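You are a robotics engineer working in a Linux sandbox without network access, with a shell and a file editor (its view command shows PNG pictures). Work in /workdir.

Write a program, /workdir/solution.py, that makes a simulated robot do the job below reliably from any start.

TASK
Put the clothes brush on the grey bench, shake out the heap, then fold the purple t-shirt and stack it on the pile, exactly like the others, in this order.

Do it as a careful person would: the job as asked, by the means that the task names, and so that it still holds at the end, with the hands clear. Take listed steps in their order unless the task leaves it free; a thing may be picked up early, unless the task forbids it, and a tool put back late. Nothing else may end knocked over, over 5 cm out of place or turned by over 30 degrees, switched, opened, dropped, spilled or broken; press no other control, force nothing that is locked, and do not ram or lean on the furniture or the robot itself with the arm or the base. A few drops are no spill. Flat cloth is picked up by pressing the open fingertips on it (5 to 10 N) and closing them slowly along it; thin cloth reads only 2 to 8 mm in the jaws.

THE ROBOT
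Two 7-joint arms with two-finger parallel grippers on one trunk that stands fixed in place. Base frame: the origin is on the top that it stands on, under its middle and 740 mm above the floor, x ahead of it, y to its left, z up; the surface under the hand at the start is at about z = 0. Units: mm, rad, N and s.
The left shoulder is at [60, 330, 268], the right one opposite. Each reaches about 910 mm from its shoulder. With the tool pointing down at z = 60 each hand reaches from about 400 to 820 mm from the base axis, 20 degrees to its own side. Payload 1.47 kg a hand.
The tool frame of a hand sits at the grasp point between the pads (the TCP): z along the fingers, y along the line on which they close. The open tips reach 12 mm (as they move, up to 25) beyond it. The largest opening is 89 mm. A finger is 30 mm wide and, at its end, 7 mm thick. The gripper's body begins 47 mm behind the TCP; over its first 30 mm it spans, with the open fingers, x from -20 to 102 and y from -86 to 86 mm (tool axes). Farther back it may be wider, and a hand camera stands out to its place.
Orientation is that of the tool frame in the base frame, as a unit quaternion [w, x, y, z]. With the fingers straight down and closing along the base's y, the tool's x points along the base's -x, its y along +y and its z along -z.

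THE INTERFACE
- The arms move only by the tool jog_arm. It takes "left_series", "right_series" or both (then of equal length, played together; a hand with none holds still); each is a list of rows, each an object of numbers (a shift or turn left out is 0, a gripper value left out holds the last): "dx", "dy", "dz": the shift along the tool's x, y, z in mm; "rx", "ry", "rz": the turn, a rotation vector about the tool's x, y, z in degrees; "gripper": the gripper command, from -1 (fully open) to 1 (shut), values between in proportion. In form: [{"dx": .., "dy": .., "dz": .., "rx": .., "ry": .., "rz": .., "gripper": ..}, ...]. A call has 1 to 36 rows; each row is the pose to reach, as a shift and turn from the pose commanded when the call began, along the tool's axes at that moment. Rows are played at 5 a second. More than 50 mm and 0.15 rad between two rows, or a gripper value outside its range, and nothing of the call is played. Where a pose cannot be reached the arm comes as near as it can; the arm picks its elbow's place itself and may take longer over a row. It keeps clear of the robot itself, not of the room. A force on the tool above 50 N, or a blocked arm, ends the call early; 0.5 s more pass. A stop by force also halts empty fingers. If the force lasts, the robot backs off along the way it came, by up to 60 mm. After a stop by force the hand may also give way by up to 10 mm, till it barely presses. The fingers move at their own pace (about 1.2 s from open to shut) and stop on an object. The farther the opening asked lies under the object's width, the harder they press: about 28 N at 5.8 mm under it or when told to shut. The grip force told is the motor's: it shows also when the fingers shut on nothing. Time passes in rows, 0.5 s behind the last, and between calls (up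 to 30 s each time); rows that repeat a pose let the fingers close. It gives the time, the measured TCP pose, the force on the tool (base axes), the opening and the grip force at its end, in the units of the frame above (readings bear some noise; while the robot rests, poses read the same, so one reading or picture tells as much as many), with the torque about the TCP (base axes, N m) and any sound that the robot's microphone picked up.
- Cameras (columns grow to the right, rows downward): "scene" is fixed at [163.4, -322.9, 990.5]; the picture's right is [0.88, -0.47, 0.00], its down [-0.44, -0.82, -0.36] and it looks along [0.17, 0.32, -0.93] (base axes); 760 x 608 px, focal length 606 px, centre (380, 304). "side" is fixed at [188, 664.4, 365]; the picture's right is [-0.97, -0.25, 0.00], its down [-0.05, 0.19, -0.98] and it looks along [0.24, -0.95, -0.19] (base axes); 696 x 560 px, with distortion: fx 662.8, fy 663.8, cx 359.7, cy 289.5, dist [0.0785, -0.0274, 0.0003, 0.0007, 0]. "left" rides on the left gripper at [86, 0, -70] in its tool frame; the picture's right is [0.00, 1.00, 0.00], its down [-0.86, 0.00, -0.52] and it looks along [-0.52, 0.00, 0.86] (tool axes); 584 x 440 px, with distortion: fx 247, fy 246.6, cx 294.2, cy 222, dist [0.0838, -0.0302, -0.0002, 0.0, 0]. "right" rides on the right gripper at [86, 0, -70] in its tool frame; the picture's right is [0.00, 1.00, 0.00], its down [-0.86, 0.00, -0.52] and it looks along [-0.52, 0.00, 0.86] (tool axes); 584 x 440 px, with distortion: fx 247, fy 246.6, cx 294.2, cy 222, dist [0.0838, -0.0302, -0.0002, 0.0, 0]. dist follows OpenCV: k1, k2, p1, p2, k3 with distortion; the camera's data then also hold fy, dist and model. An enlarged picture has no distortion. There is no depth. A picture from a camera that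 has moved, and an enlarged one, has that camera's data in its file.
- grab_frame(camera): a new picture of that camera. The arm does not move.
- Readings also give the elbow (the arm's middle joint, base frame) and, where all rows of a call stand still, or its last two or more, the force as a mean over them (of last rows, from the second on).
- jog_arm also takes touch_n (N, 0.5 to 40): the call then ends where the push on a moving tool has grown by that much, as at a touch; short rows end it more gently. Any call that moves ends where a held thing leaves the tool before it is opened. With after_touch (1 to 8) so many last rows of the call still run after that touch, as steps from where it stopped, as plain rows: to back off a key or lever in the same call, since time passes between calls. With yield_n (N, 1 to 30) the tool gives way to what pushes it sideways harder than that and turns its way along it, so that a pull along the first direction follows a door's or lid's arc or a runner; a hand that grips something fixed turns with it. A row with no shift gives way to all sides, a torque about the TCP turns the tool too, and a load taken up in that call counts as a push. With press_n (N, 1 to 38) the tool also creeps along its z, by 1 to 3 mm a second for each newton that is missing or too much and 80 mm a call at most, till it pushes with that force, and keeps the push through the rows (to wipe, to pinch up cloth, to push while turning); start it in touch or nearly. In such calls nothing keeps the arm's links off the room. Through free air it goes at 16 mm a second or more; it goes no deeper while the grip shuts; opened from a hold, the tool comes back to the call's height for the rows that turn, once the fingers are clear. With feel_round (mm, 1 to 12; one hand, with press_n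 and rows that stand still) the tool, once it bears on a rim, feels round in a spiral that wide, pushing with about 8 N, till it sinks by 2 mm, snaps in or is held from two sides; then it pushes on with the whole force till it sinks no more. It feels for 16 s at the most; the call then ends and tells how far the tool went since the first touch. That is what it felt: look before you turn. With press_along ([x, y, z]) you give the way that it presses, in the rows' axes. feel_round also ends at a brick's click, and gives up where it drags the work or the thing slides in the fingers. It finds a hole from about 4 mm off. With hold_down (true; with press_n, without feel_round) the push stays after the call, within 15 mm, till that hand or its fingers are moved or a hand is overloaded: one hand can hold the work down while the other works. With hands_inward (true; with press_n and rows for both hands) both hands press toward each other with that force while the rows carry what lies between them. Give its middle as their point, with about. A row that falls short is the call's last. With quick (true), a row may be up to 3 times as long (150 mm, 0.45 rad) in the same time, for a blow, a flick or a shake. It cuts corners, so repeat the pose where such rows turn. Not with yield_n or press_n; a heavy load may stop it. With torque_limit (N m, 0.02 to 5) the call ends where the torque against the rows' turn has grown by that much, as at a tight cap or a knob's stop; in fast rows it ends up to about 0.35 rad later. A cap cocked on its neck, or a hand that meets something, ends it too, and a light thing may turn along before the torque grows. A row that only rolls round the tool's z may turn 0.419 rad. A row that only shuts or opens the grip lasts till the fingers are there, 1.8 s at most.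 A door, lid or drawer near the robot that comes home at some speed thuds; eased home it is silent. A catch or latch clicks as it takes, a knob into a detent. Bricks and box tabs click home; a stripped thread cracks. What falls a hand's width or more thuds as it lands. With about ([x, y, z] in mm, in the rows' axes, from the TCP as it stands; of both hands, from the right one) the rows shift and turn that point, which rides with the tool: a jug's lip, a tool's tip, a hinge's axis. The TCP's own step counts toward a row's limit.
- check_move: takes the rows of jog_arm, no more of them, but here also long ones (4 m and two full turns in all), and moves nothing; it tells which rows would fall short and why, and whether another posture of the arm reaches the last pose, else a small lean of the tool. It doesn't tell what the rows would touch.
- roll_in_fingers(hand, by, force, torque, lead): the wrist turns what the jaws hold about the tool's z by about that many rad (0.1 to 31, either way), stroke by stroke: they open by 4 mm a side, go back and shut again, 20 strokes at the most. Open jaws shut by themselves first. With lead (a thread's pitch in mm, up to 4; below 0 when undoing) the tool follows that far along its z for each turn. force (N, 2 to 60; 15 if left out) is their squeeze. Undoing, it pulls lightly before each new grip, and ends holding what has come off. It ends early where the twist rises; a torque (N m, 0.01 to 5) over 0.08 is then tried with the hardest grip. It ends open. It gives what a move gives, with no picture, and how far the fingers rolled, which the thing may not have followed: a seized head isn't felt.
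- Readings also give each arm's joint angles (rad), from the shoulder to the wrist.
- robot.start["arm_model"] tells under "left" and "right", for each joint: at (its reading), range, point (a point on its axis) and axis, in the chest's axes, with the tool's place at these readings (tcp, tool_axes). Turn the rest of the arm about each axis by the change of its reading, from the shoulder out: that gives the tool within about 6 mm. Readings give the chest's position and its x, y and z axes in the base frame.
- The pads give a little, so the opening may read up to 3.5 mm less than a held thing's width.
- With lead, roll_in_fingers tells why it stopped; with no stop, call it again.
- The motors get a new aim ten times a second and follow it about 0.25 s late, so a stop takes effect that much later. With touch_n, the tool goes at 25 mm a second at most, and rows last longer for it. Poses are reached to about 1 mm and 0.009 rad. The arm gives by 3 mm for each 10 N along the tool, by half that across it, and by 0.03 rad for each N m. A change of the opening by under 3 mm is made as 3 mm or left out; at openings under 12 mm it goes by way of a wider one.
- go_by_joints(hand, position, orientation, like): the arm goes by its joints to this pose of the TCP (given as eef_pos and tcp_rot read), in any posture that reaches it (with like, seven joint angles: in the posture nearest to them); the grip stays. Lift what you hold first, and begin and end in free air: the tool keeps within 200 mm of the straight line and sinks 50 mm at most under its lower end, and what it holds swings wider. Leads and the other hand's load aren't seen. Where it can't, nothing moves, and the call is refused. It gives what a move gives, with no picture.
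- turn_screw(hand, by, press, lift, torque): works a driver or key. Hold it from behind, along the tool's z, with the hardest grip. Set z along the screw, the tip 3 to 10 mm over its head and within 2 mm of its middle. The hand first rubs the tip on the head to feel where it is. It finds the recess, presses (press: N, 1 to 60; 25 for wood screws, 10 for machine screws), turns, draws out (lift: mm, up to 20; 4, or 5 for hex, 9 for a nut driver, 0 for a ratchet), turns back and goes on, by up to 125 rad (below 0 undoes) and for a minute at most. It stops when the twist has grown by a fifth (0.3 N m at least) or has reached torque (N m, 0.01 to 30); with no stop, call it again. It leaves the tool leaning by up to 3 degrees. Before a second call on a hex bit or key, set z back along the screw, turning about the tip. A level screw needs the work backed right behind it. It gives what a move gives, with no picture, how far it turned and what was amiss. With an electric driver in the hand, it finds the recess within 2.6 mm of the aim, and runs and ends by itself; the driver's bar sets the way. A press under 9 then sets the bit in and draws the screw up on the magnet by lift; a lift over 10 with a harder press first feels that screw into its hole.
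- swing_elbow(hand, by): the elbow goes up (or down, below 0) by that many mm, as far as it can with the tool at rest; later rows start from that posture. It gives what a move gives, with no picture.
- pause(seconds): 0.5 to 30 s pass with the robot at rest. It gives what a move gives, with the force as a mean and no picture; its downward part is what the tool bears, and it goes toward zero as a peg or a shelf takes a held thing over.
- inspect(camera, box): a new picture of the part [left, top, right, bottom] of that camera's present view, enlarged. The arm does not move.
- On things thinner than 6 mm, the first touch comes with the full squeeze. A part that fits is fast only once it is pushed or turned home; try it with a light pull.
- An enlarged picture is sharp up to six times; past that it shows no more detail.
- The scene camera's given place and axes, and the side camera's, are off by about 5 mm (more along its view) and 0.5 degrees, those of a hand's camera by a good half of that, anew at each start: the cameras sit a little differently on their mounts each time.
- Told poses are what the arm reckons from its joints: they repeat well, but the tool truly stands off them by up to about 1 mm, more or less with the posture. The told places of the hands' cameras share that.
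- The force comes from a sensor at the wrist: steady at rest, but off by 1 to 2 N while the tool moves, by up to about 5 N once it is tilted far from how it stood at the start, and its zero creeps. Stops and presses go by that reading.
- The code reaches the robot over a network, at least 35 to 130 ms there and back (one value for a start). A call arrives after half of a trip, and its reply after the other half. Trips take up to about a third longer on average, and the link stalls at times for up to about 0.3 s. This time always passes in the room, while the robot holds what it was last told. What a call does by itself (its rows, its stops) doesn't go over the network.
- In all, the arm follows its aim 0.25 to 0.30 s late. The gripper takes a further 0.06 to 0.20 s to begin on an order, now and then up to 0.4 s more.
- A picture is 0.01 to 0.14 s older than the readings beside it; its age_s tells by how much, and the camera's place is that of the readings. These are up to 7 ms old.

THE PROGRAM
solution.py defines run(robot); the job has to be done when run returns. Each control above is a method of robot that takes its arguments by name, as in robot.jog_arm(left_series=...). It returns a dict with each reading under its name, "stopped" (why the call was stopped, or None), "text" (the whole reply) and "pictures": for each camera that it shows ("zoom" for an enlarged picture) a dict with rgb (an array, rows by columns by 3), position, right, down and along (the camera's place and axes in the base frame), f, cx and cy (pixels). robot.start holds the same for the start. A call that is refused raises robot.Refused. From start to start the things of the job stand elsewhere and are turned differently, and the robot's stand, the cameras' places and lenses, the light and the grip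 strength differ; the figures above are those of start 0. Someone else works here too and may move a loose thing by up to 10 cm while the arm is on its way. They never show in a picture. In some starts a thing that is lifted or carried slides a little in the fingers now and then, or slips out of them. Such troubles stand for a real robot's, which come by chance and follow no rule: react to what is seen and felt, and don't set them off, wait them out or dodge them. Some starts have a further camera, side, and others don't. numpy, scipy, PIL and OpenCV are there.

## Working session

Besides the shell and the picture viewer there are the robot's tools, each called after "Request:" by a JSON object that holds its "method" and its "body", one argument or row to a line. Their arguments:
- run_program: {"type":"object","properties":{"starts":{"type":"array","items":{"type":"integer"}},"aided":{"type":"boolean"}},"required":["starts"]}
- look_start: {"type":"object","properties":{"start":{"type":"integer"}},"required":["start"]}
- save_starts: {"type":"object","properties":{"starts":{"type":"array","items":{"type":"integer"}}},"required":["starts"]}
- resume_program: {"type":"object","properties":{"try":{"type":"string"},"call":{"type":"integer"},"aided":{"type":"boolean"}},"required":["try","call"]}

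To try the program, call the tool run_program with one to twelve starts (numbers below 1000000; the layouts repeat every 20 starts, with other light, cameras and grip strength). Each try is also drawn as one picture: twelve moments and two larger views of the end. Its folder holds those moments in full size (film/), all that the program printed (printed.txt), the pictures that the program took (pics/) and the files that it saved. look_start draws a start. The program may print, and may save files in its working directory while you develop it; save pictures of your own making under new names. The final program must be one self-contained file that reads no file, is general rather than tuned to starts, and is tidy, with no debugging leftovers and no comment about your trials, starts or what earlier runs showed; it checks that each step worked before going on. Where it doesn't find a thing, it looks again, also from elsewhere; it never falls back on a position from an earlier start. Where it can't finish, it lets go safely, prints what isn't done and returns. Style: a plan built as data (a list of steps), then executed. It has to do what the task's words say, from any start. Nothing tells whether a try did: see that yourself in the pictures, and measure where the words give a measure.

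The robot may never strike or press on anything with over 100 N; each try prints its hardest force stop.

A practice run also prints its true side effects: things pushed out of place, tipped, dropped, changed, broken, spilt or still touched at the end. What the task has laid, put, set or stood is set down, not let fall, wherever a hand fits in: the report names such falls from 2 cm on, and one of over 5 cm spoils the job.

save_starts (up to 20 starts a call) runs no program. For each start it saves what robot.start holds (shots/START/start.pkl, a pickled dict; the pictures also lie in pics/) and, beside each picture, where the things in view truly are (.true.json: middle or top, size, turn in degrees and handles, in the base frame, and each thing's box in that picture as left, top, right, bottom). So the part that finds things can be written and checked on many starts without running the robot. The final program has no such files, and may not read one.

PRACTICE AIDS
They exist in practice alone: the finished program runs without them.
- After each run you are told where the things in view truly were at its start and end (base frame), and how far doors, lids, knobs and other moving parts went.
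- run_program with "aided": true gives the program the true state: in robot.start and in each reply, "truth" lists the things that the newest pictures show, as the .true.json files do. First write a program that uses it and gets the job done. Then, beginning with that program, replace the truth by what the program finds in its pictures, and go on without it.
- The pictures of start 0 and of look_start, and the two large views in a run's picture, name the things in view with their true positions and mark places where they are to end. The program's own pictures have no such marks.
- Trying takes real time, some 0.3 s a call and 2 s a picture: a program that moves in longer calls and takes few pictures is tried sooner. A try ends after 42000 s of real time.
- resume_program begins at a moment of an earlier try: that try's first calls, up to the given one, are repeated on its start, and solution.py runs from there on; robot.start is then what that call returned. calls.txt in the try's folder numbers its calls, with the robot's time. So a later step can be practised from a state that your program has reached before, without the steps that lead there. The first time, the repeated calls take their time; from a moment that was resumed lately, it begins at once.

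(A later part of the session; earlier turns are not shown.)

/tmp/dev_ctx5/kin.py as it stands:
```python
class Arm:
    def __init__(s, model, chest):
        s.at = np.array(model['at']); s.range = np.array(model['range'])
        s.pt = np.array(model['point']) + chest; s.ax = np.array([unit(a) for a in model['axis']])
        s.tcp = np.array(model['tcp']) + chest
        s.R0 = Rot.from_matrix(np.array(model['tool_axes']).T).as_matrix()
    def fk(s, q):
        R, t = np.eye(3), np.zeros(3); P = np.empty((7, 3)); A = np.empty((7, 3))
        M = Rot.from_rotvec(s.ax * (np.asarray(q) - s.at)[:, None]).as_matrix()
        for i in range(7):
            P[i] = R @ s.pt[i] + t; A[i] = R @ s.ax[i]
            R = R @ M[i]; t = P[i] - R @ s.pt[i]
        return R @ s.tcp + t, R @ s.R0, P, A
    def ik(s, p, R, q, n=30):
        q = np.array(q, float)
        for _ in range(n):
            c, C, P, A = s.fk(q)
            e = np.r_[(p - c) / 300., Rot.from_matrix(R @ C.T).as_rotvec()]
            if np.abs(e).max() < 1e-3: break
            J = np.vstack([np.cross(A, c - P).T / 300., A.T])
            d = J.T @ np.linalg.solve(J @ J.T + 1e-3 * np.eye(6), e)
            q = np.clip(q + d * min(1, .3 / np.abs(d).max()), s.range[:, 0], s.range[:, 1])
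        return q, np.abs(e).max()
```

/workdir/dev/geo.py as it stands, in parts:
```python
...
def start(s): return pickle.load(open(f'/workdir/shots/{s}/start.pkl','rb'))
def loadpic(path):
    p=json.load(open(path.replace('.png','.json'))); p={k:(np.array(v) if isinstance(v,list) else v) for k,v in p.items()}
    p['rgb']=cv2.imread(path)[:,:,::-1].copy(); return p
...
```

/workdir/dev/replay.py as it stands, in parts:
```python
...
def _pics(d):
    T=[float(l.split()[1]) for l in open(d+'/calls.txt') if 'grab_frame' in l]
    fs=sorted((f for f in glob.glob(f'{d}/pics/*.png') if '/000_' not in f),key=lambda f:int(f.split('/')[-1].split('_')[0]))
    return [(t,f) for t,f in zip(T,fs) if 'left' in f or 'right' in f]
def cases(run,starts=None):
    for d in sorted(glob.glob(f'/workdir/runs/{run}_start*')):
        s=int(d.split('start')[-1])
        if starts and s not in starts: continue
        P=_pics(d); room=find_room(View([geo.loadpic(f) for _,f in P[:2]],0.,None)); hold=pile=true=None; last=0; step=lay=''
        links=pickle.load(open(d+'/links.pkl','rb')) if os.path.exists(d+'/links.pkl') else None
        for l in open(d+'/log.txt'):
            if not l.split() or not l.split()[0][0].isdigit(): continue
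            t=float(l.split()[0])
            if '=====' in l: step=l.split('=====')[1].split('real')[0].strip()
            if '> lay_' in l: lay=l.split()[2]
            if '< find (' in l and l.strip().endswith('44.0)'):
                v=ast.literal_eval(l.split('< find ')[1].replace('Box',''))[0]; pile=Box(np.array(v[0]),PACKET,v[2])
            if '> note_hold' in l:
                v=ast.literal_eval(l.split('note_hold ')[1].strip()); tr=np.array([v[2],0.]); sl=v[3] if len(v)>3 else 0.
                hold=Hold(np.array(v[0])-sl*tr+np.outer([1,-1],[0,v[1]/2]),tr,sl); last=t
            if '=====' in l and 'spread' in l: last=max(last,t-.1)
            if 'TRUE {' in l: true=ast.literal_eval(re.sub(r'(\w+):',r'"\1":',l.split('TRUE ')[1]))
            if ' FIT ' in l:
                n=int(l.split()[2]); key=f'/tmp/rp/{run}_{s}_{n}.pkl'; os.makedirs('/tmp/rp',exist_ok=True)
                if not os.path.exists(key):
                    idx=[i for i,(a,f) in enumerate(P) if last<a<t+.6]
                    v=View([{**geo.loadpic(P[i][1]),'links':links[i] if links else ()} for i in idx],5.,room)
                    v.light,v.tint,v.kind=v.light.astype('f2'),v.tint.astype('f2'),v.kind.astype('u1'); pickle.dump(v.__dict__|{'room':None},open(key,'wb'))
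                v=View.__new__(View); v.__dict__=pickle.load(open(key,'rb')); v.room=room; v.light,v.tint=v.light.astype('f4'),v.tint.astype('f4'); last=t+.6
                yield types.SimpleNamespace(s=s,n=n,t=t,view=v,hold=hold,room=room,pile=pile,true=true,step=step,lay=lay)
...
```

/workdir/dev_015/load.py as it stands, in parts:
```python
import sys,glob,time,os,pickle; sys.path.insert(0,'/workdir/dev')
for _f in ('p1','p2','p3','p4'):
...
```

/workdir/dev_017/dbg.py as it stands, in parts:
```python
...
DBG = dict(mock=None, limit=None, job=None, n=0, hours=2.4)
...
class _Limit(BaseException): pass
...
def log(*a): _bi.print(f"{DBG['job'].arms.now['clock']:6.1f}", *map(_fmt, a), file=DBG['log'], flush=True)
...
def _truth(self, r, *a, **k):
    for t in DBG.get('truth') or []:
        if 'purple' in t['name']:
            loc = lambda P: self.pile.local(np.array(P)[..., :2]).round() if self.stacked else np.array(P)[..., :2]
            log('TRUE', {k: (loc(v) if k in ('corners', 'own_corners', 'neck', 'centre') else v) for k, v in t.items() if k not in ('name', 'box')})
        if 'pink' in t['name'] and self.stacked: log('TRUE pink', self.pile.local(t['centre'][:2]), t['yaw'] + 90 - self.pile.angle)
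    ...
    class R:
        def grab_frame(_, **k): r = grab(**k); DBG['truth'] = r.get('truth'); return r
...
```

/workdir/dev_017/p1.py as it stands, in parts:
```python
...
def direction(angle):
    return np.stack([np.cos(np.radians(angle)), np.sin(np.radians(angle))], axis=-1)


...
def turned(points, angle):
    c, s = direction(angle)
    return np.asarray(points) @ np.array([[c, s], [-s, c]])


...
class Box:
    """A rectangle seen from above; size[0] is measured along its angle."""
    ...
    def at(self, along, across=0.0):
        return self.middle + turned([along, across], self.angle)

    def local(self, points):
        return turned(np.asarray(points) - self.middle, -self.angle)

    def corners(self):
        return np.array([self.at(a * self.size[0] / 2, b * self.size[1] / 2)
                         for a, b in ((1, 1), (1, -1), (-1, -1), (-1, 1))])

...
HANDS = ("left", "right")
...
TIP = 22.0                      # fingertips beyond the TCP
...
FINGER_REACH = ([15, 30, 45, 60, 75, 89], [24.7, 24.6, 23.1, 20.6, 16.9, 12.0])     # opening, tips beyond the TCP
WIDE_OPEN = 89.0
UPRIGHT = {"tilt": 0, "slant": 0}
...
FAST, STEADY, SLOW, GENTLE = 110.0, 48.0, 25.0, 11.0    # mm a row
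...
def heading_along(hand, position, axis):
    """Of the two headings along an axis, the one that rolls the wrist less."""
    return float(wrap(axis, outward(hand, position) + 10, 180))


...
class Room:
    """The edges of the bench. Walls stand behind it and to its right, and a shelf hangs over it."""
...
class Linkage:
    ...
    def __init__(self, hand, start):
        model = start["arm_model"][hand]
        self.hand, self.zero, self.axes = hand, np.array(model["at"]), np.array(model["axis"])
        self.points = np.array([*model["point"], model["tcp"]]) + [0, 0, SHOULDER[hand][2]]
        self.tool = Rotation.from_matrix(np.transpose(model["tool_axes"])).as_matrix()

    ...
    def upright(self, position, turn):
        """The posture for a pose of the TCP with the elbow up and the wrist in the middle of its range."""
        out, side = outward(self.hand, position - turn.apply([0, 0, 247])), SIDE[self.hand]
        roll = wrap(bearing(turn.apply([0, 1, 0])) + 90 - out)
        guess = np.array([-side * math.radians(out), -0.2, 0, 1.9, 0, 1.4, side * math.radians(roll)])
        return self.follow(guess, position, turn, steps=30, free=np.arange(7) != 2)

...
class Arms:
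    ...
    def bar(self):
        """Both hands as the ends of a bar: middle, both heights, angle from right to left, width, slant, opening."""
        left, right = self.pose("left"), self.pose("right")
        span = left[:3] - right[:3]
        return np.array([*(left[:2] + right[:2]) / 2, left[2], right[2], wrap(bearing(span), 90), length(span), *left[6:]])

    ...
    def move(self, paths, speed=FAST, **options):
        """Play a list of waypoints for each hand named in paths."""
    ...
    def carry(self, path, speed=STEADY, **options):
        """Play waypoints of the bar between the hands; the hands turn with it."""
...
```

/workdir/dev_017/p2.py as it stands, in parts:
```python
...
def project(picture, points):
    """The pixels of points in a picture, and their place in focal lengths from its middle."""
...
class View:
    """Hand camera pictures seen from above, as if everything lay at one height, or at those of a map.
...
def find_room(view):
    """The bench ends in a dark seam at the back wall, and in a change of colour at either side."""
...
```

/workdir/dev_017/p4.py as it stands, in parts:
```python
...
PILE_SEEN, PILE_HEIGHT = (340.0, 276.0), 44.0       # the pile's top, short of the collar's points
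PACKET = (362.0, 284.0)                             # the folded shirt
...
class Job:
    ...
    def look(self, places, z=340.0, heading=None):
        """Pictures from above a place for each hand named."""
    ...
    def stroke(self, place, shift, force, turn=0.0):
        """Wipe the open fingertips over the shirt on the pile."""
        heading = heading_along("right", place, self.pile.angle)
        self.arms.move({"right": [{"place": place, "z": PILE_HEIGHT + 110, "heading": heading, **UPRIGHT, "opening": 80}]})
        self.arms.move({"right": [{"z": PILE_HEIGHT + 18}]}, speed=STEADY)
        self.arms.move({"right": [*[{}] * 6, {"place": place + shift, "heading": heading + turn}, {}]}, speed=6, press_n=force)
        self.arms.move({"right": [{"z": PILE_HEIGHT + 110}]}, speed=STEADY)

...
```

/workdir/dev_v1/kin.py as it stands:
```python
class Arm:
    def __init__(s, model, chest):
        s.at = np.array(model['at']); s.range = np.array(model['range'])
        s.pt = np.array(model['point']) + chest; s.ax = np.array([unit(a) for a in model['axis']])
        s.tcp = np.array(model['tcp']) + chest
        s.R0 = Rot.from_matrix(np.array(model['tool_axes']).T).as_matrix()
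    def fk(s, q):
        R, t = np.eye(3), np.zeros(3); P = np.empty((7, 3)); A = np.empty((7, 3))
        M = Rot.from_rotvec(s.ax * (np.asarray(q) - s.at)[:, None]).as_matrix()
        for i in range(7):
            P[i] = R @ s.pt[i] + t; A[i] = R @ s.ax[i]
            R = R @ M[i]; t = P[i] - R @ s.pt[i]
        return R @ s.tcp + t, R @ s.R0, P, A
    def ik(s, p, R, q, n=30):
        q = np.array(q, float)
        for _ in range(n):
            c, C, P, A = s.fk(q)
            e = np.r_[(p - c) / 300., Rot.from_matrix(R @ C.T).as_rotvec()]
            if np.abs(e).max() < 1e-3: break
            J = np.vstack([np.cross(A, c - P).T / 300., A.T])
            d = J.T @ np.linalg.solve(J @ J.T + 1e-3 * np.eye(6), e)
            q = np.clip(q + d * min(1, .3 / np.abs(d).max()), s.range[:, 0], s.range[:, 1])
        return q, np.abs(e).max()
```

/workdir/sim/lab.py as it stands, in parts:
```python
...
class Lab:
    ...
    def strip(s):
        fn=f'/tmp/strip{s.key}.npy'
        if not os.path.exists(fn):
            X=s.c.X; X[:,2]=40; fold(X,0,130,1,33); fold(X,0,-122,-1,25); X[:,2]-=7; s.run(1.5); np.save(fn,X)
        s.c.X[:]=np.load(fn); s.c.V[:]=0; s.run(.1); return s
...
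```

```bash
cd /workdir && cat dev/load.py | head -20; cat > dev/mkres.py <<'E'
# mkres.py runDir  -> dev/_res.py : the state a resumed job needs (room, pile, arm model)
import sys; sys.path.insert(0,'/workdir/dev')
from replay import *
import replay
d='/workdir/runs/'+sys.argv[1]; P=replay._pics(d); room=find_room(View([geo.loadpic(f) for _,f in P[:2]],0.,None)); t1=float(sys.argv[2])
for l in open(d+'/log.txt'):
    if '< find (' in l and l.strip().endswith('44.0)') and float(l.split()[0])<t1: v=ast.literal_eval(l.split('< find ')[1].replace('Box',''))[0]
m=geo.start(0)['arm_model']
open('/workdir/dev/_res.py','w').write(f"\n_ROOM = Room({room.near}, {room.back}, {room.right}, {room.left})\n_PILE = Box(np.array({list(v[0])}), PACKET, {v[2]})\n_MODEL = {json.dumps(m, default=lambda a: np.asarray(a).tolist())}\n")
print(room, v)
E
sed -i '1a import json' dev/mkres.py; python3 dev/mkres.py 017_start68 440; cut -c1-300 dev/_res.py
```

```text
import sys,glob,time,os,pickle; sys.path.insert(0,'/workdir/dev')
for _f in ('p1','p2','p3','p4'):
    if os.path.exists(f'/workdir/dev/{_f}.py'): exec(compile(open(f'/workdir/dev/{_f}.py').read(),f'/workdir/dev/{_f}.py','exec'))
import geo
def rgb(v):
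    c=np.exp(np.dstack([v.light+v.tint[...,1],v.light,v.light+v.tint[...,0]]))*140*v.seen[...,None]
    return np.clip(c,0,255).astype('u1')
def up(im): return np.ascontiguousarray(im[::-1,::-1])
def line(im,pts,col,close=True): cv2.polylines(im,[to_cells(pts)],close,col,1)
def sheet(ims,cols,scale=1,out='/tmp/m.png'):
    ims=list(ims)+[np.zeros_like(ims[0])]*(-len(ims)%cols)
    m=np.vstack([np.hstack(ims[i:i+cols]) for i in range(0,len(ims),cols)]); cv2.imwrite(out,cv2.resize(m,None,fx=scale,fy=scale,interpolation=cv2.INTER_AREA))
Room(near=np.float64(-40.0), back=np.float64(740.0), right=np.float64(-700.0), left=np.float64(680.0)) ([417.8, -257.2], (340.9, 274.6), 10.5)

_ROOM = Room(-40.0, 740.0, -700.0, 680.0)
_PILE = Box(np.array([417.8, -257.2]), PACKET, 10.5)
_MODEL = {"left": {"at": [0.88436, -0.33912, -0.23387, 2.05879, -0.07767, 1.41319, -2.4651], "range": [[-3.05433, 3.05433], [-2.02458, 2.05949], [-3.05433, 3.05433], [-0.05236, 3.15905], [-3.05433, 3.05433], [-1.65806, 3.10669], [-3.05433, 3.05433]], "point": [[60.0, 330.0, 0.0], [60.0, 330.0, 0.0],
```

```bash
cd /workdir && cat > dev/rh.py <<'E'

# ---- resume harness
def _ortho(job, p, z=62, size=480, px=400):
    t = np.linspace(size / 2, -size / 2, px); A, B = np.meshgrid(t, t, indexing='ij'); P = job.pile.middle + turned(np.dstack([A, B]), job.pile.angle)
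    im = cv2.remap(p['rgb'], *project(p, np.dstack([P, np.full_like(A, z)])), cv2.INTER_CUBIC).astype('f4'); im = np.clip(im * 215 / np.percentile(im, 97), 0, 255).astype('u1')[..., ::-1].copy()
    k = px / size; cv2.rectangle(im, (int(px / 2 - 143 * k), int(px / 2 - 186 * k)), (int(px / 2 + 143 * k), int(px / 2 + 186 * k)), (0, 255, 0), 1); return im
def _sidev(job, px=400):
    A, Z = np.meshgrid(np.linspace(240, -240, px), np.linspace(200, -40, px // 2)); P = job.pile.middle + A[..., None] * direction(job.pile.angle)
    try: p = job.robot.grab_frame(camera='side')['pictures']['side']
    except Exception: return np.zeros((px // 2, px, 3), 'u1')
    im = cv2.remap(p['rgb'], *project(p, np.dstack([P, Z])), cv2.INTER_CUBIC).astype('f4'); return np.clip(im * 215 / np.percentile(im, 97), 0, 255).astype('u1')[..., ::-1].copy()
_IMS = []
def see(job, tag):
    p = job.look({'right': job.pile.middle}, z=370)[0]; _truth(job, None); im = np.vstack([_ortho(job, p), _sidev(job)]); cv2.putText(im, tag, (3, 14), 0, .5, (0, 255, 255)); _IMS.append(im)
    ims = _IMS + [0 * im] * (-len(_IMS) % 4 * (len(_IMS) > 4)); cv2.imwrite('seq.png', np.vstack([np.hstack(ims[i:i + 4]) for i in range(0, len(ims), 4)]))
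    t = [t for t in DBG['truth'] if 'purple' in t['name']][0]; loc = lambda P: np.column_stack([job.pile.local(np.atleast_2d(P)[:, :2]), np.atleast_2d(P)[:, 2:]]).round().astype(int).tolist()
    _bi.print(tag, f"[{(_time.time() - DBG['t0']) / 60:.0f} min] corners", loc(t['corners']), 'own', loc(t['own_corners']), 'neck', loc(t['neck']), 'top', t['top_z'])
    return np.array(loc(t['neck'])[0], float)
def park(job):
    job.arms.move({'left': [{'z': 200}, {'place': [480, 330], 'z': 480, 'heading': 0, **UPRIGHT, 'opening': WIDE_OPEN}]})
def path(job, pts, opening=80, speed=12, across_axis=True, hand='right', **k):
    """pts: (along, across, tip height[, tilt])"""
    pile = job.pile; head = heading_along(hand, pile.at(*pts[0][:2]), pile.angle + (0 if across_axis else 90)); dz = float(np.interp(opening, *FINGER_REACH)) - TIP
    W = [{'place': pile.at(*p[:2]), 'z': p[2] + dz, 'tilt': p[3] if len(p) > 3 else 0} for p in pts]
    job.arms.move({hand: [{**W[0], 'z': 165, 'heading': head, 'slant': 0, 'opening': opening}]}); job.arms.move({hand: [W[0]]}, speed=STEADY)
    job.arms.move({hand: [*W[1:], {}]}, speed=speed, **k); job.arms.move({hand: [{'z': 165}]}, speed=STEADY)
def run(robot):
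    DBG.update(log=open('log.txt', 'w'), n=0, t0=_time.time(), limit=lambda: False)
    robot.start.setdefault('arm_model', _MODEL); job = Job(robot); DBG['job'] = job
    job.room = job.arms.room = _ROOM; job.pile = job.packet = _PILE; job.stacked = True
    job.arms.opening = dict.fromkeys(HANDS, 0.0); job.arms.holding = set(HANDS); job.arms.tilt_and_slant = dict.fromkeys(HANDS, (0.0, 5.0))
    experiment(job, job.pile, job.pile.local(job.arms.bar()[:2])[0], PILE_HEIGHT + 28)
E
cat > dev/x.py <<'E'

def experiment(job, pile, end, low):
    job.arms.carry([{"place": pile.at(end + 20), "z": low + 8, "slant": -10, "opening": 56}, {},
                    {"place": pile.at(end + 75), "z": low + 6, "speed": SLOW}, {"z": low + 100, "slant": 0}])
    park(job); n = see(job, 'released'); u = direction(pile.angle)
    job.stroke(pile.at(n[0] + 15, n[1]), 100 * u, 3); n = see(job, 'centre stroke 100')
    for side in (1, -1):
        job.stroke(pile.at(65, 75 * side), 70 * u, 3); see(job, f'side {side} stroke 70')
E
bash dev/mk.sh p1.py p2.py p3.py p4.py dbg.py _res.py rh.py x.py
```

```text
(no output)
```

Request:
{"method": "resume_program", "body": {
  "try": "017_start68",
  "call": 246,
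  "aided": true
}}

```text
start 68: the program crashed; ended at 440 s after 0 calls; force stops 0; side effects: tee is still touched; picture: runs/018_start68/film.png
truly, at the start (base frame, mm): clothes brush middle [381.0, -162.0, 59.0], turned 3.0 degrees; grey bench top [345.0, -3.0, 0.0], turned -90.0 degrees; purple t-shirt middle [336.0, 230.0, 44.0], its own corners (two of the hem, then the upper outer ends) [[243.0, 222.0, 3.0], [347.0, 248.0, 2.0], [256.0, 105.0, 12.0], [268.0, 289.0, 1.0]], the middle of its top edge [446.0, 198.0, 4.0], 12% lying open; laundry tray middle [259.0, 565.0, 25.0], turned 176.0 degrees; folded pink t-shirt middle [420.0, -256.0, 34.0], turned -80.0 degrees; folded grey t-shirt middle [433.0, -241.0, 14.0], turned -83.0 degrees; shirt board middle [426.0, -251.0, 3.0], turned -81.0 degrees
truly, at the end (base frame, mm): clothes brush middle [577.0, -475.0, 15.0], turned 0.0 degrees; grey bench top [345.0, -3.0, 0.0], turned -90.0 degrees; purple t-shirt middle [374.0, -269.0, 59.0], its own corners (two of the hem, then the upper outer ends) [[459.0, -186.0, 91.0], [481.0, -310.0, 102.0], [424.0, -211.0, 59.0], [439.0, -255.0, 49.0]], the middle of its top edge [409.0, -249.0, 74.0], 22% lying open; folded pink t-shirt middle [420.0, -256.0, 34.0], turned -80.0 degrees; folded grey t-shirt middle [433.0, -241.0, 14.0], turned -83.0 degrees; shirt board middle [426.0, -251.0, 3.0], turned -81.0 degrees; orange cloth middle [357.0, -577.0, 20.0], its own corners [[300.0, -527.0, 1.0], [266.0, -592.0, 8.0], [453.0, -608.0, 1.0], [405.0, -485.0, 1.0]], 23% lying open
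ion.py")["run"](Robot())
          ~~~~~~~~~~~~~~^^^^^^^^^^^^^^^
  File "<frozen runpy>", line 294, in run_path
  File "<frozen runpy>", line 98, in _run_module_code
  File "<frozen runpy>", line 88, in _run_code
  File "solution.py", line 1694, in <module>
    _MODEL = {"left": {"at": [0.88436, -0.33912, -0.23387, 2.05879, -0.07767, 1.41319, -2.4651], "range": [[-3.05433, 3.05433], [-2.02458, 2.05949], [-3.05433, 3.05433], [-0.05236, 3.15905], [-3.05433, 3.05433], [-1.65806, 3.10669], [-3.05433, 3.05433]], "point": [[60.0, 330.0, 0.0], [60.0, 330.0, 0.0], [-1.8, 405.4, 276.3], [38.2, 375.9, 293.3], [315.3, 161.5, 316.1], [315.3, 161.5, 316.1], [374.7, 113.9, 219.2]], "axis": [[0.0, 0.0, -1.0], [0.7735, 0.6338, 0.0], [0.2109, -0.2573, -0.943], [0.6139, 0.7856, -0.0771], [-0.7708, 0.6177, 0.1562], [0.6253, 0.7804, -0.0005], [-0.0003, 0.0008, 1.0]], "slides": [false, false, false, false, false, false, false], "tcp": [374.7, 113.8, 69.4], "tool_axes": [[-1.0, -0.001, -0.0003], [-0.001, 1.0, -0.0008], [0.0003, -0.0008, -1.0]]}, "right": {"at": [1.25384, -0.82694, -0.69412, 2.20086, -0.48712, 1.62979, -2.43247], "range": [[-3.05433, 3.05433], [-2.02458, 2.05949], [-3.05433, 3.05433], [-0.05236, 3.15905], [-3.05433, 3.05433], [-1.65806, 3.10669], [-3.05433, 3.05433]], "point": [[60.0, -330.0, 0.0], [60.0, -330.0, 0.0], [-7.2, -534.9, 198.4], [33.2, -519.4, 228.1], [313.4, -326.9, 316.2], [313.4, -326.9, 316.2], [370.8, -277.2, 219.2]], "axis": [[0.0, 0.0, 1.0], [-0.9502, 0.3117, 0.0], [-0.2294, -0.6992, 0.6771], [-0.5953, 0.6512, 0.4707], [0.7574, 0.6504, 0.058], [-0.6516, 0.7585, 0.0039], [-0.0033, 0.0023, -1.0]], "slides": [false, false, false, false, false, false, false], "tcp": [370.3, -276.8, 69.4], "tool_axes": [[-1.0, -0.0006, 0.0033], [-0.0006, 1.0, 0.0023], [-0.0033,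 0.0023, -1.0]]}}
                                                                                                                                                                                                                                                                                                                                                                                                                                                                                                                                                                                                                                     ^^^^^
NameError: name 'false' is not defined. Did you mean: 'False'?
```

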